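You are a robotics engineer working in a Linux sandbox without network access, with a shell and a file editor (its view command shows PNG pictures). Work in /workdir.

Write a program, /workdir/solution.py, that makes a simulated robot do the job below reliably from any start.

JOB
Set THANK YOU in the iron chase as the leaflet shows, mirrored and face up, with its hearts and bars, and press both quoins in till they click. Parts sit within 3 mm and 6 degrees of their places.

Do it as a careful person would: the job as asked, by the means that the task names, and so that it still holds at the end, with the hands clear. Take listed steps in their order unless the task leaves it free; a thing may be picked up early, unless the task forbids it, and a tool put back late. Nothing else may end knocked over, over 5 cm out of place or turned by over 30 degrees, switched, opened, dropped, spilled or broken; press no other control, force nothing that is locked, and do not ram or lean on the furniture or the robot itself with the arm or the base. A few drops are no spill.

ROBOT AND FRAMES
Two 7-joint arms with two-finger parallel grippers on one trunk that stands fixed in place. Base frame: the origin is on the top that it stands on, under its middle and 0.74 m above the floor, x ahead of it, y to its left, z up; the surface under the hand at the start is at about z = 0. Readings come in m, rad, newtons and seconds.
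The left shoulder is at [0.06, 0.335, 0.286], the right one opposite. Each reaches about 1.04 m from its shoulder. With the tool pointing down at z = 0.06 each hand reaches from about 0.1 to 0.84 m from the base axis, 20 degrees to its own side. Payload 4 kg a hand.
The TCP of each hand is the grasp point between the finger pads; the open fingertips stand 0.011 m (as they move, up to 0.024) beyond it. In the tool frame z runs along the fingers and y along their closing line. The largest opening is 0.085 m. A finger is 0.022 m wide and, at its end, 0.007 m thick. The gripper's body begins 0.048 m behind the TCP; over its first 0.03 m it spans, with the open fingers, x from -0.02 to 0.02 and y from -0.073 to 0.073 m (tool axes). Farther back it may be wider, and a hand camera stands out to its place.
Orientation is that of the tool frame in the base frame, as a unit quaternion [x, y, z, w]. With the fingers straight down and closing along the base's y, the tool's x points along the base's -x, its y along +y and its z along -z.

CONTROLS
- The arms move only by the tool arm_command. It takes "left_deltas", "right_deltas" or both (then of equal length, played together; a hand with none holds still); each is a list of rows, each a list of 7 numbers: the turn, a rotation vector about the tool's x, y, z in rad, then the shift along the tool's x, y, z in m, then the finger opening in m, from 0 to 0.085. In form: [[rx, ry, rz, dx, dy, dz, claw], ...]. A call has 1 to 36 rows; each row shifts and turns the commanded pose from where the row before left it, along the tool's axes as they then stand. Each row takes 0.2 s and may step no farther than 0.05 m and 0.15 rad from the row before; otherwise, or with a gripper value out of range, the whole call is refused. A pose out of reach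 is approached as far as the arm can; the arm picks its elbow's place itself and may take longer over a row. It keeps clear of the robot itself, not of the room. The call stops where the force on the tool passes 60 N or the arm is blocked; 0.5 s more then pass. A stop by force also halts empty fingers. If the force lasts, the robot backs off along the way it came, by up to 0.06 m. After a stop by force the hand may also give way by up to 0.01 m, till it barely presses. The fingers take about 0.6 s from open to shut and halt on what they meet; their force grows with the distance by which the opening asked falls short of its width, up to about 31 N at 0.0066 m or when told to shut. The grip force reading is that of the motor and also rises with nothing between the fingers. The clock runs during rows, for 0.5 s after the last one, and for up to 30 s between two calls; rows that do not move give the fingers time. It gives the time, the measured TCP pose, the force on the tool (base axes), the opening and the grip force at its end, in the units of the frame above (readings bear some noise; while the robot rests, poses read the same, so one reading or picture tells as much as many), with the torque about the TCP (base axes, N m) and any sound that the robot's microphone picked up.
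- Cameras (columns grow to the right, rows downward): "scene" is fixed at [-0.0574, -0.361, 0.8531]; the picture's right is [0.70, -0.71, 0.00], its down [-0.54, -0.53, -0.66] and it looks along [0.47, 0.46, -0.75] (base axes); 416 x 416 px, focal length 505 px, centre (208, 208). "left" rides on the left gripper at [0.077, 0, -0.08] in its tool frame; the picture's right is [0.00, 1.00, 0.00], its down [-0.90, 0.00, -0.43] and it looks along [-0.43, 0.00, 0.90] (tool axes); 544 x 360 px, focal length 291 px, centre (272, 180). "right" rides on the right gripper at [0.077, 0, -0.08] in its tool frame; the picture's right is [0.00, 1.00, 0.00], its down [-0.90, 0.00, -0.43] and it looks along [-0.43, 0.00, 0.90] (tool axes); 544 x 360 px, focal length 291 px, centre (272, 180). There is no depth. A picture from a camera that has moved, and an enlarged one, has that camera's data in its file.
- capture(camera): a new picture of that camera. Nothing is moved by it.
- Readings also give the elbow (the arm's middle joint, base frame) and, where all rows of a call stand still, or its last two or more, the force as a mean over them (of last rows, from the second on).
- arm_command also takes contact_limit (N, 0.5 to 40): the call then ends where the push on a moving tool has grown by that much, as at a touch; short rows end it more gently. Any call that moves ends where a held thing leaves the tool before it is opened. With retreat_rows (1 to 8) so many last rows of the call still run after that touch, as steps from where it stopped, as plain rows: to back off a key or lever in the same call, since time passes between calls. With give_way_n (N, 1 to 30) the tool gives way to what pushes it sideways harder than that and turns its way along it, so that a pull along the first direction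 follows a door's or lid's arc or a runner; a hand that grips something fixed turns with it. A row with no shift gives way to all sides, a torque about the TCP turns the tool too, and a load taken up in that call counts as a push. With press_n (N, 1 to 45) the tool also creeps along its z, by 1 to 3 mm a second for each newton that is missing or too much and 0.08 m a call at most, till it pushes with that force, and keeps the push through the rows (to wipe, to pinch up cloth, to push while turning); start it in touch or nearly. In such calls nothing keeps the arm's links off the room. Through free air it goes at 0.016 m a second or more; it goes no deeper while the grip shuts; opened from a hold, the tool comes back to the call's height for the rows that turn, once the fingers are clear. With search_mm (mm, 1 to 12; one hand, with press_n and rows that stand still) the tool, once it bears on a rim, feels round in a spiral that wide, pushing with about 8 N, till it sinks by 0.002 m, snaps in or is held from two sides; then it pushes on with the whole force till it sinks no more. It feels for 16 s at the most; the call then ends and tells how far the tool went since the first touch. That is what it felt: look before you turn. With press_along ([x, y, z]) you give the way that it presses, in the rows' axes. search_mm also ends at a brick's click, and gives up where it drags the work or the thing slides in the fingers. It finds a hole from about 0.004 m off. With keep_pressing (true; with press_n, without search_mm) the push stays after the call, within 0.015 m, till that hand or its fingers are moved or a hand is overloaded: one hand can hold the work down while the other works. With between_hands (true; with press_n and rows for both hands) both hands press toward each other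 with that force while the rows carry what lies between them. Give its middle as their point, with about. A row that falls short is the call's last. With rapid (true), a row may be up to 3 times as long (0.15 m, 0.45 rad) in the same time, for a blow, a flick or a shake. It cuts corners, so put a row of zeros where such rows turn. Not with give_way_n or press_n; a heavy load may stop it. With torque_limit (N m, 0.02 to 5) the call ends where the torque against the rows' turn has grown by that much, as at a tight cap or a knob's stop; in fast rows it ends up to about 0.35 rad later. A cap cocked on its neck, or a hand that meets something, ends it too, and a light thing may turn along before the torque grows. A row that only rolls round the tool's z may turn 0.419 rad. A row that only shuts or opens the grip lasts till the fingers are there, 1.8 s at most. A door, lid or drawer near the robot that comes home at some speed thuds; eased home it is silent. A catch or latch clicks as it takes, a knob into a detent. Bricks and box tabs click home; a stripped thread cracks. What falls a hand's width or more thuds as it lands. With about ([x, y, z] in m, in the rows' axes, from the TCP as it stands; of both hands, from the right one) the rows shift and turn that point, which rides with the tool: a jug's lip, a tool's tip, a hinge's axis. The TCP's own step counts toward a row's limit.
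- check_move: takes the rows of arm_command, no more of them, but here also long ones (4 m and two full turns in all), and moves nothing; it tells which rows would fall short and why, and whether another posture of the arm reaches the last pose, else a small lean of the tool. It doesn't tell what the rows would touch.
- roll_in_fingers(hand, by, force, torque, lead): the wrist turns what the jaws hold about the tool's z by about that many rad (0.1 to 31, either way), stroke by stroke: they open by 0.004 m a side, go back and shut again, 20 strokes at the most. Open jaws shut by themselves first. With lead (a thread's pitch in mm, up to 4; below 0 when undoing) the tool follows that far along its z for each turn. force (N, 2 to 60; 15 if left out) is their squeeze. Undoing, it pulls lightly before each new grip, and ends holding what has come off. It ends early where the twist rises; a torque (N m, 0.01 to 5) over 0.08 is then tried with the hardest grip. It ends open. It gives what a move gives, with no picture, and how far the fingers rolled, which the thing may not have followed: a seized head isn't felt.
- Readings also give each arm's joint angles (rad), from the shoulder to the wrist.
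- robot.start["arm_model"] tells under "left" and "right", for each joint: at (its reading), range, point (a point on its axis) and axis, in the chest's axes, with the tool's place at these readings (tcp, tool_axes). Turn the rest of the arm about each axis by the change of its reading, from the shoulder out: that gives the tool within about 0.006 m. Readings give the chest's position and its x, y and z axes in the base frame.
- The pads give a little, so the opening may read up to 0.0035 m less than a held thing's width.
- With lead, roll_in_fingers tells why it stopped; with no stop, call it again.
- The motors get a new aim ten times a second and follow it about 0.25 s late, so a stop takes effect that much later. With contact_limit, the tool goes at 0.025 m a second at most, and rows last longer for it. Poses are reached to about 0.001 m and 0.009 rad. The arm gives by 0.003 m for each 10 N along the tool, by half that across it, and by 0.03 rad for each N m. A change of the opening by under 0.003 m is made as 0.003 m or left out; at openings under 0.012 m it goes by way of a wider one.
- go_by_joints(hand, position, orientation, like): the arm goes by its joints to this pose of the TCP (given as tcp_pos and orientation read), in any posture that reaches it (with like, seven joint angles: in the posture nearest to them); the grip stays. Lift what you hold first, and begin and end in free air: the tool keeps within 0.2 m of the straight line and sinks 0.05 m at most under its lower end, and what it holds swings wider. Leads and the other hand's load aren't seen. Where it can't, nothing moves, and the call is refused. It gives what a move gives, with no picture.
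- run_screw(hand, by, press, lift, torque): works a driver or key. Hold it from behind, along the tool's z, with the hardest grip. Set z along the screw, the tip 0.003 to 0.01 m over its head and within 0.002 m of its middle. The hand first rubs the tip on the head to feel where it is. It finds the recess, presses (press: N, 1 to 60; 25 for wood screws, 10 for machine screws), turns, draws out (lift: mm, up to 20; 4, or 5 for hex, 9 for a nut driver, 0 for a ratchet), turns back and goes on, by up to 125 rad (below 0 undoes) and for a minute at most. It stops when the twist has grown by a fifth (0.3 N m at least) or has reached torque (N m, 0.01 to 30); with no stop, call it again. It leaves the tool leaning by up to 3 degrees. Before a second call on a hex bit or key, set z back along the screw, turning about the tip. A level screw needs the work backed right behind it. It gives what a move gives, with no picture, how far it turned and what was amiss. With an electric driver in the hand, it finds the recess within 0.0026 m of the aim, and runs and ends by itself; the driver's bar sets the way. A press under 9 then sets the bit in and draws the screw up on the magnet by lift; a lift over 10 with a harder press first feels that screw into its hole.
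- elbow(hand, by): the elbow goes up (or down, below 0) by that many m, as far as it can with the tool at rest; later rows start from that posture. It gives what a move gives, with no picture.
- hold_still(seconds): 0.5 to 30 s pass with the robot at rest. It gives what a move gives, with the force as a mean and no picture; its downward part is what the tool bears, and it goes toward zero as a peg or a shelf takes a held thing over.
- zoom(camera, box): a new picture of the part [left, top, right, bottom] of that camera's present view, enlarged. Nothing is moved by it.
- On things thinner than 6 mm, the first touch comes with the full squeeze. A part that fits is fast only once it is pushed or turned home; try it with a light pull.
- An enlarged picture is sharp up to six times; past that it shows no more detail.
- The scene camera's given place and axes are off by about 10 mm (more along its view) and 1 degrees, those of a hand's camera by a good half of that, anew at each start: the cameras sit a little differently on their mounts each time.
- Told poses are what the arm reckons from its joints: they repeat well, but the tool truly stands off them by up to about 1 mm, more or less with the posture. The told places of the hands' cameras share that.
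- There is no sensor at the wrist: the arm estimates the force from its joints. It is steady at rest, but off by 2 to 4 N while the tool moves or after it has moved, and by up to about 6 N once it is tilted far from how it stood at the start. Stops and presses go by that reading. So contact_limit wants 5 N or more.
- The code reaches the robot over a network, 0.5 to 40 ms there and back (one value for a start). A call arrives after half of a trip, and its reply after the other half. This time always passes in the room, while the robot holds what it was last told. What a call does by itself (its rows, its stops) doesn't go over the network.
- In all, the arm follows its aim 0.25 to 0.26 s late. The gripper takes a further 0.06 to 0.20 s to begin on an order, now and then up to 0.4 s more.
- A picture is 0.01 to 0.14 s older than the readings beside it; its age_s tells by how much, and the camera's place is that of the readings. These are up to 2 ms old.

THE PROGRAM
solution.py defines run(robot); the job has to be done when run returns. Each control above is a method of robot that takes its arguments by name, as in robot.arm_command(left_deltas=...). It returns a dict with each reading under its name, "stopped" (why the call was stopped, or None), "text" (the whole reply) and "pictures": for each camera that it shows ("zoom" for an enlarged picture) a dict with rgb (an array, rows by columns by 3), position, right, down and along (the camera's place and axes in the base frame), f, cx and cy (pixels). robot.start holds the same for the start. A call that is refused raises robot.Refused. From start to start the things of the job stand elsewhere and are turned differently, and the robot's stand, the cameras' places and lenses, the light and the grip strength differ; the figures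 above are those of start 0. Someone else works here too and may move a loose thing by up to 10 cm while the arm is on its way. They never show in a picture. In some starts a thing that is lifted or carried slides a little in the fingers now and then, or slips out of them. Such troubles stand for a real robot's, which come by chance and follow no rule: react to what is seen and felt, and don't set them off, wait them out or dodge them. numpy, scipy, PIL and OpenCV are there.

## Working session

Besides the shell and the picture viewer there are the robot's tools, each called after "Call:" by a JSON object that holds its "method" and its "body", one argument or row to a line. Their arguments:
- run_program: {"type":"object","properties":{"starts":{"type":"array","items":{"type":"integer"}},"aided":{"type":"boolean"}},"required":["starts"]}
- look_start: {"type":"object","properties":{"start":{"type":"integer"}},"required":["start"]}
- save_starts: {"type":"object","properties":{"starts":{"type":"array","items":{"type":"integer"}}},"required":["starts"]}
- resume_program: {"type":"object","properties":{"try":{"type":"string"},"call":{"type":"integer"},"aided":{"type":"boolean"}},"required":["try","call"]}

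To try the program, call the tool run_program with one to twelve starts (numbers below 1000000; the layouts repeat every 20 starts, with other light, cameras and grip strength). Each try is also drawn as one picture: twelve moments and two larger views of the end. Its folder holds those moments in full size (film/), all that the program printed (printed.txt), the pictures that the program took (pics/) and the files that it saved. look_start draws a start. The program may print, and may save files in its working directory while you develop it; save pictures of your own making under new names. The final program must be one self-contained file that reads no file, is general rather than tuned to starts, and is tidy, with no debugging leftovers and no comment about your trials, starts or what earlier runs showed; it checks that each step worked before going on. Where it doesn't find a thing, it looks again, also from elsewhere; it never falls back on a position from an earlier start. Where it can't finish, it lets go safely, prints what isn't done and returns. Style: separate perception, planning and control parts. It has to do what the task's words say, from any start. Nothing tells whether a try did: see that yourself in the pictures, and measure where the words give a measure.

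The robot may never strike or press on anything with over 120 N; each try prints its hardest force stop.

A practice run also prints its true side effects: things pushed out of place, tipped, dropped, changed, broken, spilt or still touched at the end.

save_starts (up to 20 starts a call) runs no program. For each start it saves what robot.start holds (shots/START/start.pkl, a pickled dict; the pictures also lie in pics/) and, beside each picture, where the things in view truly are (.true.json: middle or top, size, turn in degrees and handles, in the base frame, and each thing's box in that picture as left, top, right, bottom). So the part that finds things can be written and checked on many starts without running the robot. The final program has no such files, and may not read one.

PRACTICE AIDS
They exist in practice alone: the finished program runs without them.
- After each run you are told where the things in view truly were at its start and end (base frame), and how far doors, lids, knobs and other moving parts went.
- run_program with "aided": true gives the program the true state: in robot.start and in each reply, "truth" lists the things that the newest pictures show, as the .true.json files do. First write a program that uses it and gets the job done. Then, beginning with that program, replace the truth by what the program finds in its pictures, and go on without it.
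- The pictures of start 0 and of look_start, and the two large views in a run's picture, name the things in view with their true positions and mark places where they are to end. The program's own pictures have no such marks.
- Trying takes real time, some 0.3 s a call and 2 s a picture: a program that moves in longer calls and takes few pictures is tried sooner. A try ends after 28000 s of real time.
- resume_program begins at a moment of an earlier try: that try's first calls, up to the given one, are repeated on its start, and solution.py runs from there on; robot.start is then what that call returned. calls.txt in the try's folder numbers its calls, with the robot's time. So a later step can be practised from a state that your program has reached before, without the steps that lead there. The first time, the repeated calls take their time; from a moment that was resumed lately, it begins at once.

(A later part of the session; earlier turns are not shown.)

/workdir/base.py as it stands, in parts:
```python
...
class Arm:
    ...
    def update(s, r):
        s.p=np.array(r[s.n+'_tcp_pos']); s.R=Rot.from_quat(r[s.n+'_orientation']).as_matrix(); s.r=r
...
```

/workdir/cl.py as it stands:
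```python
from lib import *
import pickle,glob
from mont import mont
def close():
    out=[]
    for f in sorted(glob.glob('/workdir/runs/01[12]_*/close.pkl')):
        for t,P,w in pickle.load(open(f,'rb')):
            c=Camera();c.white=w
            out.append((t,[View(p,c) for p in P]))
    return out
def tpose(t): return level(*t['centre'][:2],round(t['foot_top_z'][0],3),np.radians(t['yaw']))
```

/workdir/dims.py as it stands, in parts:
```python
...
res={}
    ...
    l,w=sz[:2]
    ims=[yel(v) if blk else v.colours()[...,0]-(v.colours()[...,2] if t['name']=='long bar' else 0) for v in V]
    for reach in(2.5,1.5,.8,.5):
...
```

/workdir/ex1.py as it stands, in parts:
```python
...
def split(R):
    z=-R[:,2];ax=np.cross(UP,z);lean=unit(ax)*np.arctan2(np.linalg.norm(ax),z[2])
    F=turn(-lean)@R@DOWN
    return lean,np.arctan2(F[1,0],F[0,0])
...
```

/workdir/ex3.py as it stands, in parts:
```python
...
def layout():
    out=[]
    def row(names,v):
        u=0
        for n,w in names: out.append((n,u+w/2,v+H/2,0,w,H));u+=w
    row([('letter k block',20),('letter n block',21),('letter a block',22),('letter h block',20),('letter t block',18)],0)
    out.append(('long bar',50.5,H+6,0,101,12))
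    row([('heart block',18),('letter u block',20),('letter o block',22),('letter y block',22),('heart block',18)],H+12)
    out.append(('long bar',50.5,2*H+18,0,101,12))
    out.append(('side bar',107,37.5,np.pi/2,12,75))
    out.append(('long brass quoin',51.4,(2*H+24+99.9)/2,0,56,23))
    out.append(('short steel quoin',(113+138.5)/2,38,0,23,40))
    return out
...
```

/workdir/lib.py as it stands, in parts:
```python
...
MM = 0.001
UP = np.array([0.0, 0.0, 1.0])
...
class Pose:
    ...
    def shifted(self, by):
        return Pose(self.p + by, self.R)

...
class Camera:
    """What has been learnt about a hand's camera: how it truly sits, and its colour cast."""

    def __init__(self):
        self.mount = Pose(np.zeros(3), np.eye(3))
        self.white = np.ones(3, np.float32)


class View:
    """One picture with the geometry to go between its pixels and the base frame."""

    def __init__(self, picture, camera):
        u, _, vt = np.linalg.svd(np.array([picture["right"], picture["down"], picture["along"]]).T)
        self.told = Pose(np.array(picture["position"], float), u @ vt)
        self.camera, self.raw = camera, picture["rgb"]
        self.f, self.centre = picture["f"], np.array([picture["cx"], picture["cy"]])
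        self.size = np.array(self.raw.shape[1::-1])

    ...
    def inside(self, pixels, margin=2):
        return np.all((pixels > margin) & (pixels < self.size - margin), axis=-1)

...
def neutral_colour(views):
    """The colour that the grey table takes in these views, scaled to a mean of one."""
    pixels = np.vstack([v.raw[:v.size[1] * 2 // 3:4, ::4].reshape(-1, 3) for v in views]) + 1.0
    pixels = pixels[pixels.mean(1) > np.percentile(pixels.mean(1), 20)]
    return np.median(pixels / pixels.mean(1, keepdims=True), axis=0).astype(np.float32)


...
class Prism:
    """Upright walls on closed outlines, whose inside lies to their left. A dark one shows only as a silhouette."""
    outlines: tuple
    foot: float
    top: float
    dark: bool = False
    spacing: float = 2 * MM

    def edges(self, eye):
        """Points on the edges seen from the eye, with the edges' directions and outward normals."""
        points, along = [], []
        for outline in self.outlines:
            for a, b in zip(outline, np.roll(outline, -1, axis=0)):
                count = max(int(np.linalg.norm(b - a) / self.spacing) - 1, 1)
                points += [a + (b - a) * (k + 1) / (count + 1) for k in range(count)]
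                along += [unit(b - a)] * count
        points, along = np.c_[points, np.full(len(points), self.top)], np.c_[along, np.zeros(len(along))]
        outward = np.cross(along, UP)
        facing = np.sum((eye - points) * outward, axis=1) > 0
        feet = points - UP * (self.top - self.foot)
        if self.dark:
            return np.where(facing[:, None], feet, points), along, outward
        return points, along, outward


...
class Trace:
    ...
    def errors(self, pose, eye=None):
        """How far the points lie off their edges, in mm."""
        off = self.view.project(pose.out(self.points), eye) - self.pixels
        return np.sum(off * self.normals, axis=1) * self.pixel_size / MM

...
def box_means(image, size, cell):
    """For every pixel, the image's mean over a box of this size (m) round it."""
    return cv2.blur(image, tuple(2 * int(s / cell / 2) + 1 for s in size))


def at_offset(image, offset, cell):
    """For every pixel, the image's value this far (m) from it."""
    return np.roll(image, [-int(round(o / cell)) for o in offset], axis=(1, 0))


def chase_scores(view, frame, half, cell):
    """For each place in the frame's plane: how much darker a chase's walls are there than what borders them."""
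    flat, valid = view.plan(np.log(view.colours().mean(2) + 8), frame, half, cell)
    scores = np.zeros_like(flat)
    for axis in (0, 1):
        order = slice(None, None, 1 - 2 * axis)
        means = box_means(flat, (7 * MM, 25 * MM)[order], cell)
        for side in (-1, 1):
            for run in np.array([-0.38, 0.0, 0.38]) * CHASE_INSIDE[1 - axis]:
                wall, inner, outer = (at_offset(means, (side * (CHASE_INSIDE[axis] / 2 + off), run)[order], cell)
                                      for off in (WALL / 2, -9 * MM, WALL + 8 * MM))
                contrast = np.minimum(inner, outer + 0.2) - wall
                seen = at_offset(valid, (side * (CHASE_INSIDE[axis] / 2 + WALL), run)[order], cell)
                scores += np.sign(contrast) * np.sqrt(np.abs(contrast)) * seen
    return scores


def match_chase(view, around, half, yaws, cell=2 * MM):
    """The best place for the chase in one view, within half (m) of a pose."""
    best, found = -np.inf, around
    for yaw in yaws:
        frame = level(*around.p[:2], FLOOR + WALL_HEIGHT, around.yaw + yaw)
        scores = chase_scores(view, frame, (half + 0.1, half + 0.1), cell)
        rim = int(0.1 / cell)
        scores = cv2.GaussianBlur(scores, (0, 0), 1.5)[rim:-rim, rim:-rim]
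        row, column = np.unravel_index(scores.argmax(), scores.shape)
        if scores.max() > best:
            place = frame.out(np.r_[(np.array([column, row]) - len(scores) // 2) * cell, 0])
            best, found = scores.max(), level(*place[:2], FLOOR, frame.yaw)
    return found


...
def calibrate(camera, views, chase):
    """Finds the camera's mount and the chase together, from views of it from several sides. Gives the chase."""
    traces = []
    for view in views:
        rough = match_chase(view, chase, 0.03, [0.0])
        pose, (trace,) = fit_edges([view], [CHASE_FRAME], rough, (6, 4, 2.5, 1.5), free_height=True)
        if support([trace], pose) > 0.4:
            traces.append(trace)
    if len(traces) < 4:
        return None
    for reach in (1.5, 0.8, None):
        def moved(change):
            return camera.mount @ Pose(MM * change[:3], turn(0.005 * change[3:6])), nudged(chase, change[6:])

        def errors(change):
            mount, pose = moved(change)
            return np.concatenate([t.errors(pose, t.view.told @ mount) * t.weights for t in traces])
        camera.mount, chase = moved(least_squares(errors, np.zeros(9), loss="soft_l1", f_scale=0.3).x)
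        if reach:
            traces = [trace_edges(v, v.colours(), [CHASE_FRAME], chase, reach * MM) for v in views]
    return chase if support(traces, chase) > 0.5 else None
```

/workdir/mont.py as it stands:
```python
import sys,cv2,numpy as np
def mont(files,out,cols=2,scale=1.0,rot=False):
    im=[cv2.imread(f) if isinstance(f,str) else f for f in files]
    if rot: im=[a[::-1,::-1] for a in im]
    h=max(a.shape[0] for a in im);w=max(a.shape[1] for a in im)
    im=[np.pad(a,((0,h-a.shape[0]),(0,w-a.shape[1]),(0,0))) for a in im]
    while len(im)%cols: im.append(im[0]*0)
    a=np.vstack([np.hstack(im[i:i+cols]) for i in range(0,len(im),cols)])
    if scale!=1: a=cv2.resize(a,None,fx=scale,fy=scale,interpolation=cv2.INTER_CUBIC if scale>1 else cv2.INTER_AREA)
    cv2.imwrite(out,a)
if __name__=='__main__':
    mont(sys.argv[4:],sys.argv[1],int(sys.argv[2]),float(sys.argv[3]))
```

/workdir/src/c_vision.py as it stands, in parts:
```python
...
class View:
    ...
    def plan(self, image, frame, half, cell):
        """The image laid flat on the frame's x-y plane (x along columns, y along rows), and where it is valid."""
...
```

```bash
cd /workdir; cat > glyphs.py <<'EOF'
from dims import *
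out={};ims=[]
cell=0.00005
for n,x in sorted(res.items()):
    if 'block' not in n: continue
    acc=[]
    for l,w,top,_,P,V,t in x:
        v=V[0];c=cv2.GaussianBlur(v.raw.astype('f')/v.camera.white,(0,0),.5);y=(c[...,1]-c[...,2])/(c.mean(2)+20)
        if 'heart' in n: y=c[...,1]/(c[...,0]+5)
        im,_=v.plan(y,P.shifted(UP*(top+2)*MM),(0.013,0.013),cell)
        core=im[50:-50,110:-110];lo,hi=np.percentile(core,[8,92]);acc.append((im-lo)/(hi-lo))
    a=np.mean(acc,0);l=np.mean([k[0] for k in x])
    m=(a<0.5).astype('u1');g=(np.arange(521)-260)*.05
    m[np.abs(g)>12.1]=0;m[:,np.abs(g)>l/2-.6]=0
    m=cv2.morphologyEx(m,cv2.MORPH_OPEN,np.ones((3,3)))
    cs,h=cv2.findContours(m,cv2.RETR_CCOMP,cv2.CHAIN_APPROX_NONE)
    vis=cv2.cvtColor(np.clip(a*200,0,255).astype('u1'),cv2.COLOR_GRAY2BGR);polys=[]
    for c,hh in zip(cs,h[0]):
        if cv2.contourArea(c)<2000: continue
        c=c[:,0].astype(float);ap=cv2.approxPolyDP(c.astype('f'),5.5,True)[:,0]
        idx=[int(np.argmin(np.abs(c-p).sum(1))) for p in ap];lines=[]
        for i,j in zip(idx,idx[1:]+idx[:1]):
            seg=c[i:j+1] if j>i else np.vstack([c[i:],c[:j+1]])
            if len(seg)<22: continue
            k=len(seg)//8;vx,vy,px,py=cv2.fitLine(seg[k:-k].astype('f'),cv2.DIST_L2,0,.01,.01).ravel()
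            lines.append((np.cross([px,py,1],[px+vx,py+vy,1]),seg[0]))
        pts=[]
        for i in range(len(lines)):
            p=np.cross(lines[i-1][0],lines[i][0]);p=p[:2]/p[2]
            pts.append(p if np.linalg.norm(p-lines[i][1])<22 else lines[i][1])
        pts=np.array(pts);cv2.polylines(vis,[np.round(pts).astype('i')],True,(0,0,255),2)
        q=(pts-260)*.05;area=np.sum(q[:,0]*np.roll(q[:,1],-1)-q[:,1]*np.roll(q[:,0],-1))
        if (area>0)!=(hh[3]<0): q=q[::-1]
        polys.append((hh[3]>=0,np.round(q*10).astype(int)))
    polys=[p for _,p in sorted(polys,key=lambda p:p[0])]
    out[n]=polys;ims.append(vis[::-1])
    print(n,round(l,1),' / '.join(' '.join('%d,%d'%tuple(p) for p in q) for q in polys))
mont(ims,'v/a.png',6,.45)
EOF
python glyphs.py
```

```text
heart block 18.5 55,-12 76,17 76,44 66,62 47,75 19,73 -2,49 -22,72 -49,75 -69,63 -79,45 -79,24 -71,1 -14,-53 -3,-70
letter a block 21.9 -59,-111 -41,-55 33,-54 51,-111 90,-110 61,-17 19,109 -28,110 -99,-111 / -12,-20 -30,-17 -5,67 18,0 23,-19
letter e block 17.1 70,111 -64,111 -64,76 34,75 34,21 -56,20 -56,-15 34,-16 34,-74 -69,-74 -69,-109 70,-110
letter h block 20.6 89,-80 88,111 46,111 45,24 -7,24 -44,25 -45,111 -86,111 -86,-109 -44,-109 -44,-15 -2,-15 45,-15 46,-109 88,-109
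letter k block 19.6 -38,-110 18,-19 45,-28 46,-110 84,-110 83,111 46,111 44,18 -33,111 -75,111 0,18 -70,-91 -81,-110
letter n block 21.1 -37,-110 50,52 51,-110 91,-110 91,98 90,111 40,111 -49,-51 -50,111 -88,110 -89,-109
letter o block 22.6 15,-110 44,-102 65,-89 87,-59 97,-22 96,19 88,56 76,78 52,100 9,113 -38,106 -61,93 -78,74 -91,50 -98,18 -95,-37 -77,-76 -51,-99 -13,-111 / -25,-71 -43,-55 -52,-35 -56,-13 -54,25 -47,48 -34,65 -13,75 8,76 35,65 51,41 57,15 56,-17 48,-47 35,-63 16,-75 -8,-76
letter r block 19.2 -35,-110 3,-31 9,-25 47,-27 47,-110 84,-110 84,111 -21,109 -45,100 -59,84 -68,55 -65,24 -56,1 -31,-20 -75,-109 / -30,31 -31,51 -23,69 -4,75 47,75 47,11 -6,10 -21,17
letter s block 17.5 49,-102 68,-84 79,-52 46,-46 36,-67 15,-77 -2,-78 -18,-74 -31,-61 -32,-40 -20,-24 41,-5 57,7 69,26 70,59 64,83 46,101 30,107 -8,110 -34,103 -50,92 -59,73 -61,57 -30,51 -15,75 15,78 35,67 37,43 20,29 -27,14 -53,-1 -66,-28 -66,-58 -57,-85 -41,-101 -16,-111 21,-111
letter t block 18.0 18,-114 18,70 72,71 75,82 74,109 -61,110 -74,72 -18,71 -18,-113
letter u block 20.1 -8,-110 29,-106 54,-95 75,-72 84,-44 84,112 43,112 43,-38 32,-64 5,-75 -30,-69 -44,-41 -45,111 -86,112 -86,-46 -68,-83 -42,-101
letter y block 21.5 20,-20 91,110 47,110 0,19 -50,110 -92,109 -87,98 -23,-18 -23,-111 20,-111
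```

View /workdir/v/a.png

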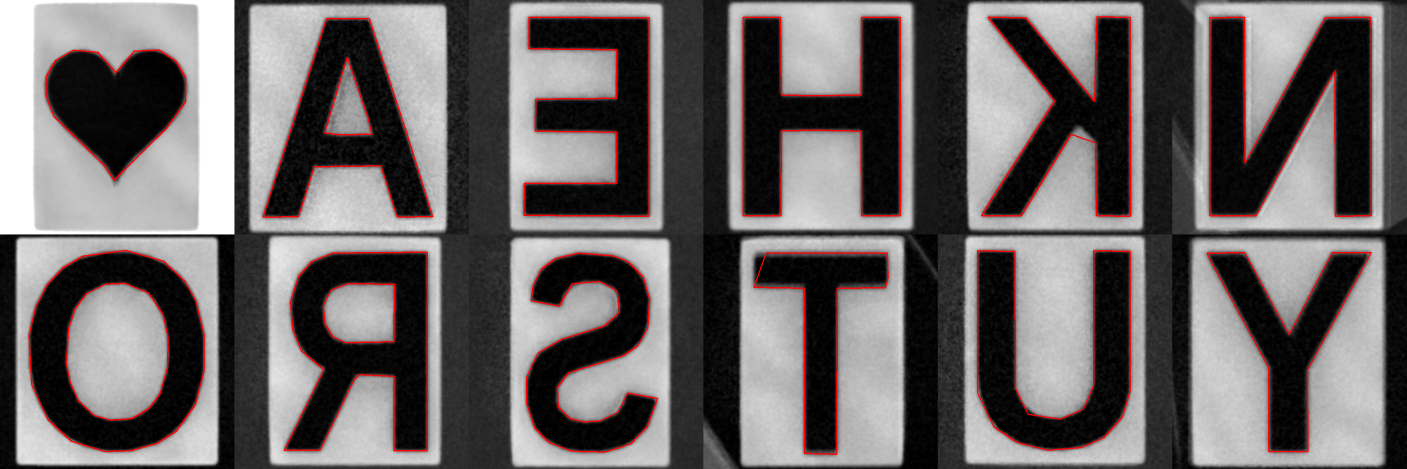

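```bash
cd /workdir; cp -r src src_old; cp lib.py lib_old.py
cat > src/a_head.py <<'EOF'
"""Sets THANK YOU, mirrored, in the iron chase and locks it with both quoins.

The parts of this file: geometry, what is known of the things, perception, planning, control, the job.
"""
from dataclasses import dataclass, replace
from functools import cached_property, lru_cache
from itertools import islice, product

import cv2
import numpy as np
from scipy import ndimage
from scipy.optimize import least_squares
from scipy.spatial.transform import Rotation

# ================================================================ geometry

MM = 0.001
AXES = np.eye(3)
UP = AXES[2]
CORNERS = np.array(list(product((-0.5, 0.5), repeat=3)))


def wrap(angle, period=2 * np.pi):
    return (angle + period / 2) % period - period / 2


def turn(rotvec):
    return Rotation.from_rotvec(rotvec).as_matrix()


def rotvec_of(matrix):
    return Rotation.from_matrix(matrix).as_rotvec()


def spin(yaw):
    c, s = np.cos(yaw), np.sin(yaw)
    return np.array([[c, -s, 0.0], [s, c, 0.0], [0.0, 0.0, 1.0]])


def length(vectors):
    return np.linalg.norm(vectors, axis=-1)


def unit(vectors):
    return vectors / np.maximum(length(vectors), 1e-12)[..., None]


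@dataclass(frozen=True, eq=False)
class Pose:
    """A place and a set of axes (the columns of R)."""
    p: np.ndarray
    R: np.ndarray

    def out(self, local):
        return np.asarray(local) @ self.R.T + self.p

    def into(self, points):
        return (np.asarray(points) - self.p) @ self.R

    def __matmul__(self, other):
        return Pose(self.out(other.p), self.R @ other.R)

    def inverse(self):
        return Pose(-self.p @ self.R, self.R.T)

    def shifted(self, by):
        return Pose(self.p + by, self.R)

    def turned(self, by):
        return Pose(self.p, self.R @ by)

    def at_height(self, z):
        return Pose(np.array([self.p[0], self.p[1], z]), self.R)

    def apart(self, other):
        """The distance between the two, seen from above."""
        return length(self.p[:2] - other.p[:2])

    @property
    def yaw(self):
        return float(np.arctan2(self.R[1, 0], self.R[0, 0]))

    @property
    def tilt(self):
        return float(np.arccos(np.clip(self.R[2, 2], -1, 1)))


def level(x, y, z, yaw=0.0):
    return Pose(np.array([x, y, z], float), spin(yaw))


@dataclass(frozen=True, eq=False)
class Box:
    pose: Pose
    size: np.ndarray

    @property
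    def corners(self):
        return self.pose.out(CORNERS * self.size)

    def distance(self, points):
        """How far the points lie outside it; below zero inside."""
        beyond = np.abs(self.pose.into(points)) - self.size / 2
        return length(np.maximum(beyond, 0)) + np.minimum(beyond.max(-1), 0)

    def hides(self, eye, points):
        """Whether it stands between the eye and each point."""
        origin = self.pose.into(eye)
        rays = self.pose.into(points) - origin + 1e-9
        ends = np.array([(side * self.size / 2 - origin) / rays for side in (-1, 1)])
        enter, leave = ends.min(0).max(-1), ends.max(0).min(-1)
        return (enter < leave) & (leave > 0) & (enter < 1)


def box_between(low, high, frame=level(0, 0, 0)):
    low, high = np.array(low, float), np.array(high, float)
    return Box(frame @ level(*(low + high) / 2), np.abs(high - low))


def rectangle(long, wide):
    return np.array([[1, 1], [-1, 1], [-1, -1], [1, -1]]) * [long / 2, wide / 2]
EOF
cat > src/b_model.py <<'EOF'


# ================================================================ what is known of the things
#
# The chase and all parts have the axes of the finished forme as the robot faces it: x to the right, y away, z up.

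FLOOR, TRAY_FLOOR, TRAY_RIM = 8 * MM, 5 * MM, 10 * MM      # above the table; FLOOR is the chase's bed
CHASE_INSIDE, CHASE_PLATE = np.array([138.5, 99.9]) * MM, np.array([216, 149]) * MM
WALL, WALL_HEIGHT = 15 * MM, 12 * MM
RELIEF = 2 * MM                                            # of a letter above its block
LEAFLET, LEAFLET_SLOPE = np.array([0.42, 0.297]), np.radians(62)


@dataclass(frozen=True, eq=False)
class Kind:
    name: str
    size: np.ndarray
    material: str
    face: tuple = ()            # outlines of a block's raised letter
    symmetric: bool = True      # the same after half a turn
    slotted: bool = False       # only the side with the slot may be up


def type_block(name, width, face, symmetric=False):
    """The face is given as corners in tenths of a millimetre, with a slash before a hole."""
    outlines = [np.array([xy.split(",") for xy in outline.split()], float) * MM / 10 for outline in face.split("/")]
    return Kind(name, np.array([width, 25.4, 21.3]) * MM, "type", tuple(outlines), symmetric)


BLOCKS = {kind.name: kind for kind in (
    type_block("heart", 18.5, "0,-72 16,-52 66,-4 77,19 77,42 66,61 47,73 21,71 0,47 -21,71 -47,73 -66,61 -77,42 "
                              "-77,19 -66,-4 -16,-52"),
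    type_block("A", 21.9, "-55,-111 -37,-55 37,-55 55,-111 95,-111 23,111 -23,111 -95,-111 / -25,-18 0,68 25,-18"),
    type_block("E", 17.1, "70,111 -64,111 -64,75 34,75 34,20 -56,20 -56,-16 34,-16 34,-75 -70,-75 -70,-111 70,-111"),
    type_block("H", 20.5, "87,111 45,111 45,23 -45,23 -45,111 -87,111 -87,-111 -45,-111 -45,-16 45,-16 45,-111 "
                          "87,-111"),
    type_block("K", 19.6, "-39,-111 24,-7 45,-28 45,-111 83,-111 83,111 45,111 45,17 -34,111 -76,111 -1,18 -83,-111"),
    type_block("N", 21.1, "-38,-111 50,52 50,-111 90,-111 90,111 38,111 -50,-52 -50,111 -90,111 -90,-111", True),
    type_block("O", 22.5, "97,20 87,58 68,88 42,106 0,113 -42,106 -68,88 -87,58 -97,20 -97,-20 -87,-58 -68,-88 "
                          "-42,-106 0,-113 42,-106 68,-88 87,-58 97,-20 / 56,-17 49,-46 33,-67 0,-77 -33,-67 -49,-46 "
                          "-56,-17 -56,17 -49,46 -33,67 0,77 33,67 49,46 56,17", True),
    type_block("R", 19.2, "-39,-111 3,-26 43,-26 43,-111 80,-111 80,111 -25,110 -49,100 -63,84 -72,55 -69,24 -60,1 "
                          "-35,-20 -80,-111 / -34,31 -35,51 -27,69 -8,75 43,75 43,11 -10,11 -25,17"),
    type_block("S", 17.5, "43,-102 62,-84 73,-52 40,-46 30,-67 0,-78 -24,-74 -37,-61 -38,-40 -26,-24 35,-5 51,7 63,26 "
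                          "64,59 58,83 40,101 -6,111 -40,103 -56,92 -67,57 -36,51 -21,75 9,78 29,67 31,43 14,29 "
                          "-33,14 -59,-1 -72,-28 -72,-58 -63,-85 -47,-101 -22,-111 15,-111", True),
    type_block("T", 18.0, "18,-111 18,73 75,73 75,111 -75,111 -75,73 -18,73 -18,-111"),
    type_block("U", 20.1, "0,-111 35,-104 64,-86 85,-46 85,111 44,111 44,-40 31,-66 0,-75 -31,-66 -44,-40 -44,111 "
                          "-85,111 -85,-46 -64,-86 -35,-104"),
    type_block("Y", 21.5, "21,-19 92,111 48,111 0,19 -48,111 -92,111 -21,-19 -21,-111 21,-111"))}
LONG_BAR = Kind("long bar", np.array([101.2, 12, 14.8]) * MM, "wood")
SIDE_BAR = Kind("side bar", np.array([11.9, 74.8, 14.8]) * MM, "steel")
BRASS_QUOIN = Kind("brass quoin", np.array([55.6, 22.8, 20]) * MM, "brass", slotted=True)
STEEL_QUOIN = Kind("steel quoin", np.array([22.8, 39.8, 20]) * MM, "steel", slotted=True)
FURNITURE = (LONG_BAR, SIDE_BAR, BRASS_QUOIN, STEEL_QUOIN)


@dataclass(frozen=True, eq=False)
class Part:
    """A part and the pose of its body's middle."""
    kind: Kind
    pose: Pose

    @property
    def box(self):
        relief = RELIEF if self.kind.face else 0.0
        return Box(self.pose @ level(0, 0, relief / 2), self.kind.size + UP * relief)

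    @property
    def foot(self):
        return self.box.corners[:, 2].min()

    @property
    def upright(self):
        return self.pose.tilt < 0.12

    def resting_at(self, height):
        return replace(self, pose=self.pose.shifted(UP * (height - self.foot)))


@dataclass(frozen=True, eq=False)
class Slot:
    """Where a part belongs in the chase."""
    kind: Kind
    pose: Pose


def lay_out_forme():
    """The slots in the order of the leaflet's steps, packed into the far left corner."""
    slots = []
    left, far = CHASE_INSIDE * [-0.5, 0.5]

    def put(kind, x, y):
        slots.append(Slot(kind, level(x + kind.size[0] / 2, y - kind.size[1] / 2, kind.size[2] / 2)))

    y = far
    for row in (("K", "N", "A", "H", "T"), ("heart", "U", "O", "Y", "heart")):
        for kind, x in zip(map(BLOCKS.get, row), np.cumsum([left] + [BLOCKS[name].size[0] for name in row])):
            put(kind, x, y)
        y -= BLOCKS["K"].size[1]
        put(LONG_BAR, left, y)
        y -= LONG_BAR.size[1]
    x = left + LONG_BAR.size[0]
    put(SIDE_BAR, x, far)
    x += SIDE_BAR.size[0]
    put(BRASS_QUOIN, left + 51.4 * MM - BRASS_QUOIN.size[0] / 2, (y - far + BRASS_QUOIN.size[1]) / 2)
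    put(STEEL_QUOIN, (x - left - STEEL_QUOIN.size[0]) / 2, far - 38 * MM + STEEL_QUOIN.size[1] / 2)
    return slots


FORME = lay_out_forme()

# The hand, in the tool's axes.
OPEN = 0.085
PAD, TIP, FINGER = 22 * MM, 6.4 * MM, 12.2 * MM     # a finger's width; its thickness at the tip and farther up
TIP_LENGTH = 6.5 * MM
WRIST = 0.31                                        # from the TCP back to the wrist's bend
LENS = np.array([0.077, 0.0, -0.08])
LENS_TILT = np.arcsin(0.43)


def tip_reach(opening):
    """How far the fingertips stand beyond the TCP."""
    return float(np.interp(opening, [0.025, 0.04, 0.06, 0.085], [0.024, 0.0225, 0.019, 0.011]))


def finger_boxes(opening):
    tip, inner = tip_reach(opening), opening / 2
    return [box_between((-PAD / 2, side * inner, tip - back), (PAD / 2, side * (inner + thick), tip - front))
            for side in (-1, 1) for thick, front, back in ((TIP, 0, TIP_LENGTH), (FINGER, TIP_LENGTH, 0.04))]


def linkage_boxes(opening):
    inner, wide = opening / 2, 0.052 + opening / 4
    return [box for side in (-1, 1) for box in (
        box_between((-0.014, side * inner, -0.04), (0.014, side * (inner + 0.03), tip_reach(opening) - 0.04)),
        box_between((-0.02, side * inner, -0.08), (0.02, side * wide, -0.04)))]


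HAND_BODY = [box_between((-0.03, -0.04, -0.08), (0.03, 0.04, -0.05)),
             box_between((-0.043, -0.043, -WRIST), (0.043, 0.043, -0.08)),
             box_between((0.043, -0.025, -0.11), (0.097, 0.025, -0.075)),
             box_between((0.043, -0.048, -0.185), (0.09, 0.048, -0.145))]
EOF
cat > src/c_vision.py <<'EOF'


# ================================================================ perception: pictures and edges

BRIGHT, YELLOW, RED = np.array([[0.5, 0.5, 0], [0, 1, -1], [1, -1, 0]], np.float32)     # weights of R, G and B
SHIFT_AND_YAW, WITH_HEIGHT, ALL_WAYS = np.eye(6)[[0, 1, 5]], np.eye(6)[[0, 1, 2, 5]], np.eye(6)


class Camera:
    """What has been learnt about a hand's camera: how it truly sits, and its colour cast."""

    def __init__(self):
        self.mount = level(0, 0, 0)
        self.white = np.ones(3, np.float32)


class View:
    """One picture with the geometry to go between its pixels and the base frame."""

    def __init__(self, picture, camera, tool, opening):
        u, _, vt = np.linalg.svd(np.array([picture["right"], picture["down"], picture["along"]]).T)
        self.told = Pose(np.array(picture["position"], float), u @ vt)
        self.camera, self.tool, self.opening, self.raw = camera, tool, opening, picture["rgb"]
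        self.f, self.centre = picture["f"], np.array([picture["cx"], picture["cy"]])
        self.size = np.array(self.raw.shape[1::-1])

    @property
    def pose(self):
        return self.told @ self.camera.mount

    @cached_property
    def smooth(self):
        return cv2.GaussianBlur(self.raw.astype(np.float32), (0, 0), 0.6)

    @cached_property
    def clear(self):
        """The pixels that the hand's own fingers leave free."""
        mask = np.ones(self.raw.shape[:2], np.uint8)
        for box in finger_boxes(self.opening) + linkage_boxes(self.opening):
            hull = cv2.convexHull(self.project(self.tool.out(box.corners)).astype(np.int32))
            cv2.fillConvexPoly(mask, hull, 0)
        return mask > 0

    def project(self, points, pose=None):
        local = (pose or self.pose).into(points)
        return local[..., :2] / np.maximum(local[..., 2:], MM) * self.f + self.centre

    def pixel_size(self, points):
        return np.maximum(self.pose.into(points)[..., 2], MM) / self.f

    def shows(self, pixels, margin=2):
        within = np.all((pixels > margin) & (pixels < self.size - margin), axis=-1)
        at = np.clip(pixels, 0, self.size - 1).astype(int)
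        return within & self.clear[at[..., 1], at[..., 0]]

    def share_of(self, points):
        return float(self.shows(self.project(points)).mean())

    def colours_at(self, pixels):
        """White-balanced colours at a two-dimensional array of pixel positions."""
        at = np.clip(pixels - 0.5, -1e4, 1e4).astype(np.float32)
        colours = cv2.remap(self.smooth, at[..., 0], at[..., 1], cv2.INTER_CUBIC, borderMode=cv2.BORDER_REPLICATE)
        return np.maximum(colours, 0) / self.camera.white

    def plan(self, frame, half, cell):
        """The picture laid flat on the frame's x-y plane (x along columns, y along rows), and where it is valid."""
        nx, ny = (int(round(h / cell)) for h in half)
        grid = np.zeros((2 * ny + 1, 2 * nx + 1, 3))
        grid[..., 0], grid[..., 1] = np.meshgrid(np.arange(-nx, nx + 1), np.arange(-ny, ny + 1))
        pixels = self.project(frame.out(grid * cell))
        return self.colours_at(pixels), self.shows(pixels)

    def ground(self, pixel, height):
        """The point at that height which the pixel shows."""
        ray = self.pose.R @ np.r_[(pixel - self.centre) / self.f, 1]
        return self.pose.p + ray * (height - self.pose.p[2]) / min(ray[2], -0.2)


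def neutral_colour(views):
    """The colour that the grey table takes in these views, scaled to a mean of one."""
    pixels = np.vstack([v.raw[::4, ::4][v.clear[::4, ::4]] for v in views]) + 1.0
    pixels = pixels[pixels.mean(1) > np.percentile(pixels.mean(1), 20)]
    return np.median(pixels / pixels.mean(1, keepdims=True), axis=0).astype(np.float32)


def box_means(image, size, cell):
    """For every pixel, the image's mean over a box of this size (m) round it."""
    return cv2.blur(image, tuple(2 * int(s / cell / 2) + 1 for s in size))


def at_offset(image, offset, cell):
    """For every pixel, the image's value this far (m) from it."""
    return np.roll(image, [-int(round(o / cell)) for o in offset], axis=(1, 0))


def peaks(scores, least, spacing):
    """The (row, column) of the local maxima over that score, the highest first."""
    found = np.argwhere((scores == ndimage.maximum_filter(scores, spacing)) & (scores > least))
    return found[np.argsort(-scores[tuple(found.T)])]


class Prism:
    """Upright walls on closed outlines, whose inside lies to their left.

    The tone is the colour that grows across an edge on the way out; without one, any change counts.
    A dark prism shows only as a silhouette, so its foot is seen where a wall faces the eye.
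    """

    def __init__(self, outlines, top, tone=None, dark_down_to=None, spacing=1.5 * MM):
        points, along, sides = [], [], []
        for outline in outlines:
            for a, b in zip(outline, np.roll(outline, -1, axis=0)):
                count = max(int(length(b - a) / spacing) - 1, 1)
                points += [a + (b - a) * (k + 1) / (count + 1) for k in range(count)]
                along += [unit(b - a)] * count
                sides += [sides[-1] + 1 if sides else 0] * count
        self.points, self.along = np.c_[points, np.full(len(points), top)], np.c_[along, np.zeros(len(along))]
        self.outward, self.sides, self.tone = np.cross(self.along, UP), np.array(sides), tone
        self.depth = 0.0 if dark_down_to is None else top - dark_down_to

    def edges(self, eye):
        facing = np.sum((eye - self.points) * self.outward, axis=1) > 0
        return self.points - np.outer(facing, UP * self.depth)


@dataclass
class Trace:
    """A prism's points and the edges found for them in one view."""
    view: View
    prism: Prism
    points: np.ndarray
    pixels: np.ndarray
    normals: np.ndarray
    pixel_size: np.ndarray
    seen: np.ndarray
    weights: np.ndarray

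    def errors(self, pose, eye=None):
        """How far the points lie off their edges, in mm."""
        off = self.view.project(pose.out(self.points), eye) - self.pixels
        return np.sum(off * self.normals, axis=1) * self.pixel_size / MM

    def hits(self, pose):
        return self.weights * np.exp(-(self.errors(pose) / (0.3 + 0.5 * self.pixel_size / MM)) ** 2)


def trace_edges(view, prism, pose, reach, screens=()):
    """Seeks each of the prism's edges in the view, within reach (m) of where the pose puts it."""
    points = prism.edges(pose.into(view.pose.p))
    placed = pose.out(points)
    pixels, pixel_size = view.project(placed), view.pixel_size(placed)
    normals = unit(view.project(placed + MM * prism.along @ pose.R.T) - pixels)[:, ::-1] * [1, -1]
    normals *= np.sign(np.sum((view.project(placed + MM * prism.outward @ pose.R.T) - pixels) * normals, 1))[:, None]
    span = float(np.clip(reach / np.median(pixel_size), 2.0, 40))
    steps, stride = np.linspace(-span, span, 2 * int(1.5 * span) + 3, retstep=True)
    colours = view.colours_at(pixels[:, None] + normals[:, None] * steps[:, None])
    slope = np.gradient(colours, stride, axis=1) / (colours.mean((1, 2), keepdims=True) + 30)
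    slope = np.sqrt(np.mean(slope ** 2, axis=2)) if prism.tone is None else slope @ prism.tone
    best = np.clip(np.argmax(slope * np.exp(-0.7 * (steps / span) ** 2), axis=1), 1, len(steps) - 2)
    before, peak, after = (slope[np.arange(len(best)), best + k] for k in (-1, 0, 1))
    nudge = (before - after) / np.minimum(2 * (before - 2 * peak + after), -1e-9)
    seen = view.shows(pixels, 1 + span)
    for screen in screens:
        seen &= ~screen.hides(view.pose.p, placed)
    offset = steps[best] + stride * np.clip(nudge, -1.5, 1.5)
    weights = np.clip(peak / 0.03, 0, 1) * (np.abs(nudge) < 1.5) * seen
    return Trace(view, prism, points, pixels + normals * offset[:, None], normals, pixel_size, seen, weights)


def nudged(pose, change):
    """The pose shifted by change[:3] (mm) and turned by change[3:] (0.02 rad), both in the base's axes."""
    return Pose(pose.p + MM * change[:3], turn(0.02 * change[3:]) @ pose.R)


def fit_edges(views, prisms, pose, reaches, ways=SHIFT_AND_YAW, screens=()):
    """Moves the pose, in the given ways, till the prisms' edges lie on those of the views. Gives it and the traces."""
    for reach in reaches:
        traces = [trace_edges(view, prism, pose, reach * MM, screens) for view in views for prism in prisms]
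        weights = np.concatenate([t.weights / (0.5 + t.pixel_size / MM) for t in traces]) ** 2
        errors, *others = (np.concatenate([t.errors(moved) for t in traces])
                           for moved in [pose] + [nudged(pose, way) for way in ways])
        slopes, change = (np.array(others) - errors).T, np.zeros(len(ways))
        for _ in range(6):
            trusted = slopes.T * weights / (1 + ((errors + slopes @ change) / (0.3 * reach)) ** 2)
            change = np.linalg.solve(trusted @ slopes + 0.02 * np.eye(len(ways)), -trusted @ errors)
        pose = nudged(pose, change @ ways)
    return pose, traces


def support(traces, pose, side=None):
    """The share of the points in view (all, or those of one side) that lie on a clear edge."""
    hits = np.concatenate([t.hits(pose)[t.seen & ((t.prism.sides == side) | (side is None))] for t in traces])
    return float(hits.mean()) if len(hits) else 0.0


# ================================================================ perception: the chase, the cameras, the leaflet

CHASE_FRAME = Prism((rectangle(*(CHASE_INSIDE + 2 * WALL)), rectangle(*CHASE_INSIDE)[::-1]), WALL_HEIGHT, BRIGHT,
                    dark_down_to=0.0, spacing=6 * MM)
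LEAFLET_SHEET = Prism((rectangle(*LEAFLET),), 0.0, -BRIGHT, spacing=25 * MM)
FACING_ROBOT = -np.pi / 2


def chase_scores(view, frame, half, cell):
    """For each place in the frame's plane: how much darker a chase's walls are there than what borders them."""
    colours, valid = view.plan(frame, half, cell)
    flat = np.log(colours.mean(2) + 8)
    scores = np.zeros_like(flat)
    for axis in (0, 1):
        order = slice(None, None, 1 - 2 * axis)
        means = box_means(flat, (7 * MM, 25 * MM)[order], cell)
        for side, run in product((-1, 1), np.array([-0.38, 0.0, 0.38]) * CHASE_INSIDE[1 - axis]):
            wall, inner, outer = (at_offset(means, (side * (CHASE_INSIDE[axis] / 2 + off), run)[order], cell)
                                  for off in (WALL / 2, -9 * MM, WALL + 8 * MM))
            contrast = np.minimum(inner, outer + 0.2) - wall
            seen = at_offset(valid, (side * (CHASE_INSIDE[axis] / 2 + WALL), run)[order], cell)
            scores += np.sign(contrast) * np.sqrt(np.abs(contrast)) * seen
    return scores


def match_chase(view, around, half, yaws, cell=2 * MM):
    """The best place for the chase in one view, within half (m) of a pose."""
    best, found = -np.inf, around
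    for yaw in yaws:
        frame = level(*around.p[:2], FLOOR + WALL_HEIGHT, around.yaw + yaw)
        rim = int(0.1 / cell)
        scores = cv2.GaussianBlur(chase_scores(view, frame, (half + 0.1, half + 0.1), cell), (0, 0), 1.5)
        scores = scores[rim:-rim, rim:-rim]
        row, column = np.unravel_index(scores.argmax(), scores.shape)
        if scores.max() > best:
            place = frame.out(np.r_[(np.array([column, row]) - len(scores) // 2) * cell, 0])
            best, found = scores.max(), level(*place[:2], FLOOR, frame.yaw)
    return found


def find_chase(view):
    """The chase as this one view shows it, or None."""
    ahead = level(*view.ground(view.centre, FLOOR), FACING_ROBOT)
    rough = match_chase(view, ahead, 0.3, np.radians(np.arange(-48, 49, 6)), 3 * MM)
    pose, traces = fit_edges([view], [CHASE_FRAME], rough, (7, 5, 3, 1.5, 1), WITH_HEIGHT)
    found = support(traces, pose) * traces[0].seen.mean() > 0.6 and abs(pose.p[2] - FLOOR) < 0.025
    return pose.at_height(FLOOR) if found else None


def calibrate(camera, views, chase):
    """Finds the camera's mount and the chase together, from views of it from several sides. Gives the chase."""
    traces = []
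    for view in views:
        rough = match_chase(view, chase, 0.03, [0.0])
        pose, (trace,) = fit_edges([view], [CHASE_FRAME], rough, (6, 4, 2.5, 1.5), WITH_HEIGHT)
        if support([trace], pose) > 0.5 and trace.seen.mean() > 0.6:
            traces.append(trace)
    if len(traces) < 4:
        return None
    for reach in (1.5, 0.8, 0.8):
        def moved(change):
            mount = camera.mount @ Pose(MM * change[:3], turn(0.005 * change[3:6]))
            return mount, nudged(chase, change[6:] @ SHIFT_AND_YAW)

        def errors(change):
            mount, pose = moved(change)
            return np.concatenate([t.errors(pose, t.view.told @ mount) * t.weights for t in traces])
        camera.mount, chase = moved(least_squares(errors, np.zeros(9), loss="soft_l1", f_scale=0.3).x)
        traces = [trace_edges(view, CHASE_FRAME, chase, reach * MM) for view in views]
    return chase if support(traces, chase) > 0.6 else None


def leaflet_at(foot):
    """The pose of the leaflet's sheet when the middle of its lower edge lies there."""
    return foot.turned(turn([LEAFLET_SLOPE, 0, 0])) @ level(0, LEAFLET[1] / 2, 0)


def find_leaflet(views, chase):
    """The pose of the leaflet's sheet, which stands somewhere behind the chase; or None."""
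    places = chase.at_height(0).out([(x, y, 0) for x in np.arange(-0.3, 0.3, 0.012) for y in np.arange(0.05, 0.4, 0.01)])
    best, rough = -np.inf, None
    for yaw in chase.yaw + np.radians(np.arange(-20, 21, 4)):
        sheet, scores = leaflet_at(level(0, 0, 0, yaw)), np.zeros(len(places))
        for view in views:
            inner, outer = (view.project(places[:, None] + sheet.out(LEAFLET_SHEET.points + off * LEAFLET_SHEET.outward))
                            for off in (-0.008, 0.014))
            contrast = np.log((view.colours_at(inner).mean(2) + 8) / (view.colours_at(outer).mean(2) + 8))
            scores += np.sum(np.clip(contrast, -0.3, 0.3) * view.shows(inner) * view.shows(outer), axis=1)
        if scores.max() > best:
            best, rough = scores.max(), sheet.shifted(places[scores.argmax()])
    pose, traces = fit_edges(views, [LEAFLET_SHEET], rough, (15, 10, 6, 4))
    return pose, traces
EOF
cat > build.sh <<'EOF'
#!/bin/bash
cd /workdir; cat src/*.py > lib.py
EOF
chmod +x build.sh; ./build.sh
cat > data.py <<'EOF'
from lib import *
import pickle,glob,os
from mont import mont
np.set_printoptions(precision=2,suppress=True,linewidth=200)
c_,s_=np.cos(LENS_TILT),np.sin(LENS_TILT)
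MOUNT=Pose(LENS,np.array([[0,1,0],[-c_,0,-s_],[-s_,0,c_]]).T)
def mkview(p,cam,opening=0.085):
    v=View(p,cam,None,opening);v.tool=v.told@MOUNT.inverse();return v
NAMES={'heart block':BLOCKS['heart'],'long bar':LONG_BAR,'side bar':SIDE_BAR,'long brass quoin':BRASS_QUOIN,'short steel quoin':STEEL_QUOIN}
NAMES.update({f'letter {k.lower()} block':v for k,v in BLOCKS.items()})
def true_part(t):
    k=NAMES[t['name']];return Part(k,level(*t['centre'][:2],t['foot_top_z'][0]+k.size[2]/2,np.radians(t['yaw']+(90 if k is SIDE_BAR else 0))))
def load(s):
    D=pickle.load(open(sorted(glob.glob(f'/workdir/runs/008_start{s}/data.pkl'))[-1],'rb'))
    C={h:Camera() for h in('left','right')};ch={}
    cf=f'/workdir/v/calb{s}.pkl'
    S=[mkview(p,C[h]) for h,p,q in D['survey']];T=[mkview(p,C[h]) for h,p in D['tiles']];K=[mkview(p,C[h]) for h,p in D['cal']]
    for h in C: C[h].white=neutral_colour([v for v in S if v.camera is C[h]])
    if os.path.exists(cf):
        m,ch=pickle.load(open(cf,'rb'))
        for h in C: C[h].mount=m[h]
    else:
        for h in C:
            F=[(v,find_chase(v)) for v in S if v.camera is C[h]];F=[f for f in F if f[1]]
            ch[h]=calibrate(C[h],[v for v in K if v.camera is C[h]]+[f[0] for f in F],F[0][1])
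        pickle.dump(({h:C[h].mount for h in C},ch),open(cf,'wb'))
    st=pickle.load(open(f'/workdir/shots/{s}/start.pkl','rb'))
    Z=[mkview(st['pictures'][h],C[h]) for h in C]
    return dict(S=S,T=T,K=K,C=C,Z=Z,chase=ch,truth=list(D['truth'].values()),D=D)
def draw(v,pts,im=None,col=(0,0,255),z=1):
    im=cv2.resize(v.raw[...,::-1],None,fx=z,fy=z) if im is None else im
    for p in v.project(pts)*z:
        if np.abs(p).max()<5000: cv2.circle(im,tuple(int(a) for a in p),1,col,-1)
    return im
EOF
python - <<'EOF'
from data import *
import time
ims=[]
for s in range(10):
    t0=time.time();d=load(s);ch=d['chase'];t1=time.time()
    pose,tr=find_leaflet(d['Z']+d['S'],ch['left'])
    t=[t for t in d['truth'] if t['name']=='type forme leaflet']
    print(s,ch['left'].p*1e3,ch['right'].p*1e3,np.degrees([ch['left'].yaw,ch['right'].yaw]),'leaf',pose.p*1e3,round(np.degrees(pose.yaw),1),round(support(tr,pose),2),t and (t[0]['centre'],t[0]['yaw']),round(t1-t0,1),round(time.time()-t1,1))
    if s in(0,5):
        for v in d['Z']+[d['S'][4]]: 
            im=draw(v,pose.out(Prism((rectangle(*LEAFLET),),0,spacing=.005).points));im[~v.clear]//=2;im[~v.clear,1]+=60;ims.append(im)
mont(ims,'v/a.png',3,.85)
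EOF
```

```text
0 [348.15 -31.43   8.  ] [349.22 -31.27   8.  ] [-90.03 -90.14] leaf [561.11 -32.41 131.12] -89.1 0.45 ([0.586, -0.031, 0.133], -89.0) 2.7 3.1
1 [349.05 -29.88   8.  ] [348.41 -29.31   8.  ] [-90.13 -89.94] leaf [565.32 -63.68 131.12] -90.3 0.36 ([0.59, -0.064, 0.133], -90.0) 2.9 3.4
2 [396.64  18.77   8.  ] [397.93  19.15   8.  ] [-89.97 -89.98] leaf [619.17 -26.52 131.12] -92.3 0.37 ([0.644, -0.026, 0.133], -92.0) 2.9 3.3
3 [346.45 -30.28   8.  ] [347.5  -30.04   8.  ] [-89.99 -90.06] leaf [566.02 -38.26 131.12] -89.8 0.39 ([0.592, -0.038, 0.133], -90.0) 2.8 3.4
4 [396.65  20.19   8.  ] [397.65  19.25   8.  ] [-90.06 -90.  ] leaf [606.24  21.42 131.12] -91.0 0.37 ([0.632, 0.022, 0.133], -91.0) 3.0 3.4
5 [396.82 -30.58   8.  ] [397.92 -30.81   8.  ] [-89.34 -89.89] leaf [613.97 -29.73 131.12] -90.0 0.41 ([0.639, -0.03, 0.133], -90.0) 2.8 3.3
6 [397.35 -28.8    8.  ] [396.68 -29.68   8.  ] [-90.01 -89.96] leaf [612.64 -28.78 131.12] -90.0 0.49 ([0.639, -0.03, 0.133], -90.0) 2.9 3.3
7 [400.43 -78.76   8.  ] [399.07 -79.     8.  ] [-89.77 -90.  ] leaf [ 626.26 -105.06  131.12] -88.9 0.45 ([0.649, -0.106, 0.133], -89.0) 2.9 3.3
8 [397.13 -79.72   8.  ] [397.79 -80.53   8.  ] [-89.94 -90.07] leaf [616.07  10.29 131.12] -87.2 0.44 ([0.641, 0.012, 0.133], -87.0) 2.8 3.3
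9 [246.71 -30.93   8.  ] [246.33 -30.27   8.  ] [-89.93 -89.75] leaf [460.69 -30.14 131.12] -89.8 0.39 ([0.489, -0.03, 0.133], -90.0) 2.9 3.4
```

View /workdir/v/a.png

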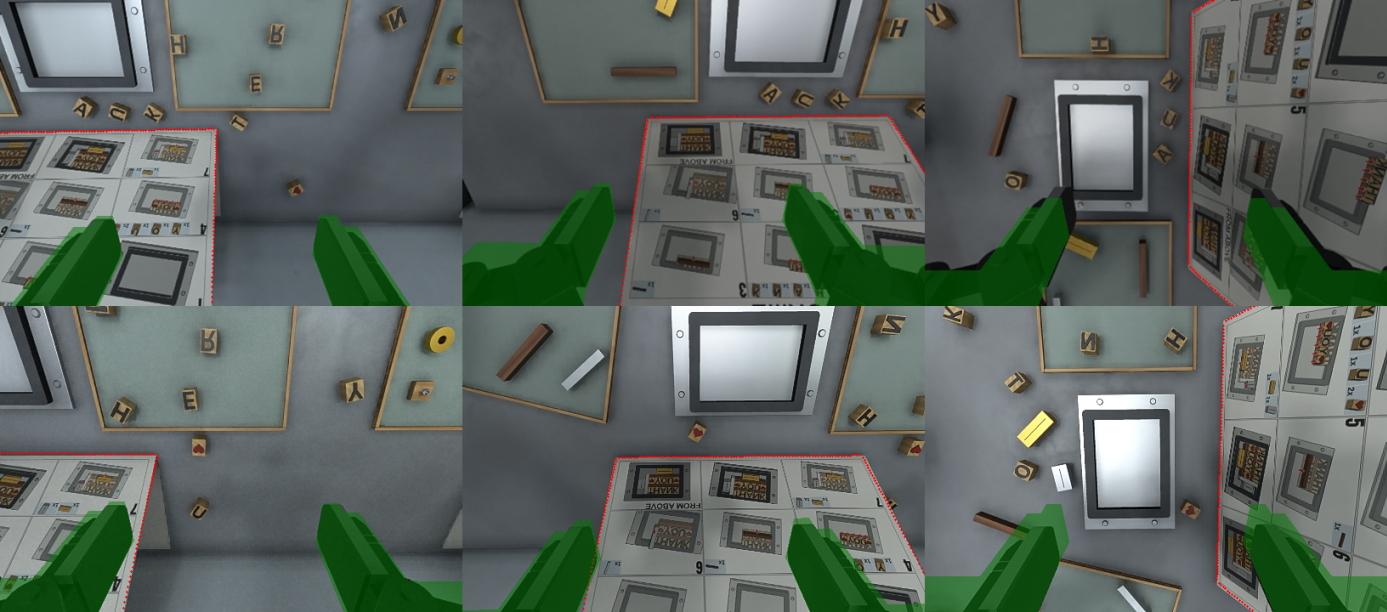

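```bash
cd /workdir; python - <<'EOF'
from data import *
for s in range(10):
    D=pickle.load(open(f'/workdir/runs/008_start{s}/data.pkl','rb'));T=list(D['truth'].values())
    P=np.array([t['centre'][:2] for t in T if t['name'] in NAMES])
    o=[]
    for t in T:
        if t['name'] not in NAMES and 'forme' not in t['name'] and t['name'] not in('bar tray','wood type tray'):
            b=Box(level(*t['centre'][:2],0,np.radians(t['yaw'])),np.array(t['size']));o.append((t['name'],round(float(b.distance(np.c_[P,0*P[:,0]]).min()),3),t['size'][2]))
    lf=[t for t in T if 'forme' in t['name']][0];b=Box(level(*lf['centre'][:2],0,np.radians(lf['yaw'])),np.array(lf['size']))
    print(s,len(P),np.sort(b.distance(np.c_[P,0*P[:,0]]))[:3]*1e3,sorted(o,key=lambda x:x[1])[:4],[x for x in o if 'leaf' in x[0]])
for s in range(0,20,3):
    st=pickle.load(open(f'/workdir/shots/{s}/start.pkl','rb'))
    for h in('left','right'):
        tool=Pose(np.array(st[h+'_tcp_pos']),Rotation.from_quat(st[h+'_orientation']).as_matrix());v=View(st['pictures'][h],Camera(),tool,.085);m=tool.inverse()@v.told
        print(s,h,m.p*1e3,np.degrees(rotvec_of(MOUNT.R.T@m.R)),round(v.f),end=' | ')
    print()
EOF
```

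```text
0 18 [32.63 34.62 40.91] [('axle nut', 0.094, 0.014), ('stubby screwdriver', 0.098, 0.033), ('cross screw', 0.128, 0.018)] []
1 17 [ 44.5  128.42 162.11] [('axle nut', 0.092, 0.014), ('stubby screwdriver', 0.093, 0.033), ('cross screw', 0.108, 0.018)] []
2 18 [ 44.38 133.45 142.61] [('axle nut', 0.084, 0.014), ('cross screw', 0.088, 0.018), ('stubby screwdriver', 0.122, 0.033)] []
3 17 [79.5  81.5  90.79] [('cross screw', 0.102, 0.018), ('axle nut', 0.126, 0.014), ('stubby screwdriver', 0.177, 0.033)] []
4 18 [33.65 44.97 72.71] [('cross screw', 0.159, 0.018), ('axle nut', 0.194, 0.014), ('stubby screwdriver', 0.207, 0.033)] []
5 17 [47.5  61.   69.51] [('cross screw', 0.086, 0.018), ('stubby screwdriver', 0.13, 0.033)] []
6 17 [ 35.    49.5  105.27] [('cross screw', 0.127, 0.018), ('stubby screwdriver', 0.148, 0.033)] []
7 17 [ 51.39 100.02 127.73] [('axle nut', 0.073, 0.014), ('cross screw', 0.092, 0.018), ('stubby screwdriver', 0.096, 0.033)] []
8 17 [46.72 59.06 78.93] [('cross screw', 0.176, 0.018), ('axle nut', 0.195, 0.014), ('stubby screwdriver', 0.207, 0.033)] []
9 17 [34.5 35.5 49. ] [('axle nut', 0.132, 0.014), ('cross screw', 0.151, 0.018)] []
0 left [ 76.9  -1.3 -81. ] [ 0.01  0.03 -0.03] 291 | 0 right [ 76.44  -0.95 -79.85] [ 0.    0.08 -0.08] 291 | 
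3 left [ 78.1  -0.4 -81.3] [ 0.02  0.   -0.01] 291 | 3 right [ 77.8   -0.74 -79.3 ] [-0.03 -0.04 -0.  ] 291 | 
6 left [ 78.1    0.82 -81.5 ] [ 0.05 -0.02 -0.06] 291 | 6 right [ 77.7   0.2 -79.6] [0.08 0.04 0.01] 291 | 
9 left [ 77.94  -1.1  -81.56] [0.15 0.01 0.02] 291 | 9 right [ 77.27  -0.94 -79.55] [ 0.05 -0.04  0.12] 291 | 
12 left [ 78.2  -0.2 -81. ] [ 0.08  0.03 -0.1 ] 291 | 12 right [ 77.6   -0.74 -79.6 ] [ 0.01  0.08 -0.  ] 291 | 
15 left [ 75.8   0.8 -81.2] [-0.08 -0.06 -0.04] 291 | 15 right [ 76.54   1.05 -79.75] [-0.05 -0.05  0.03] 291 | 
18 left [ 77.4   1.3 -81. ] [-0.    0.1   0.06] 291 | 18 right [ 77.7   0.6 -79.5] [-0.02  0.08 -0.  ] 291 | 
```

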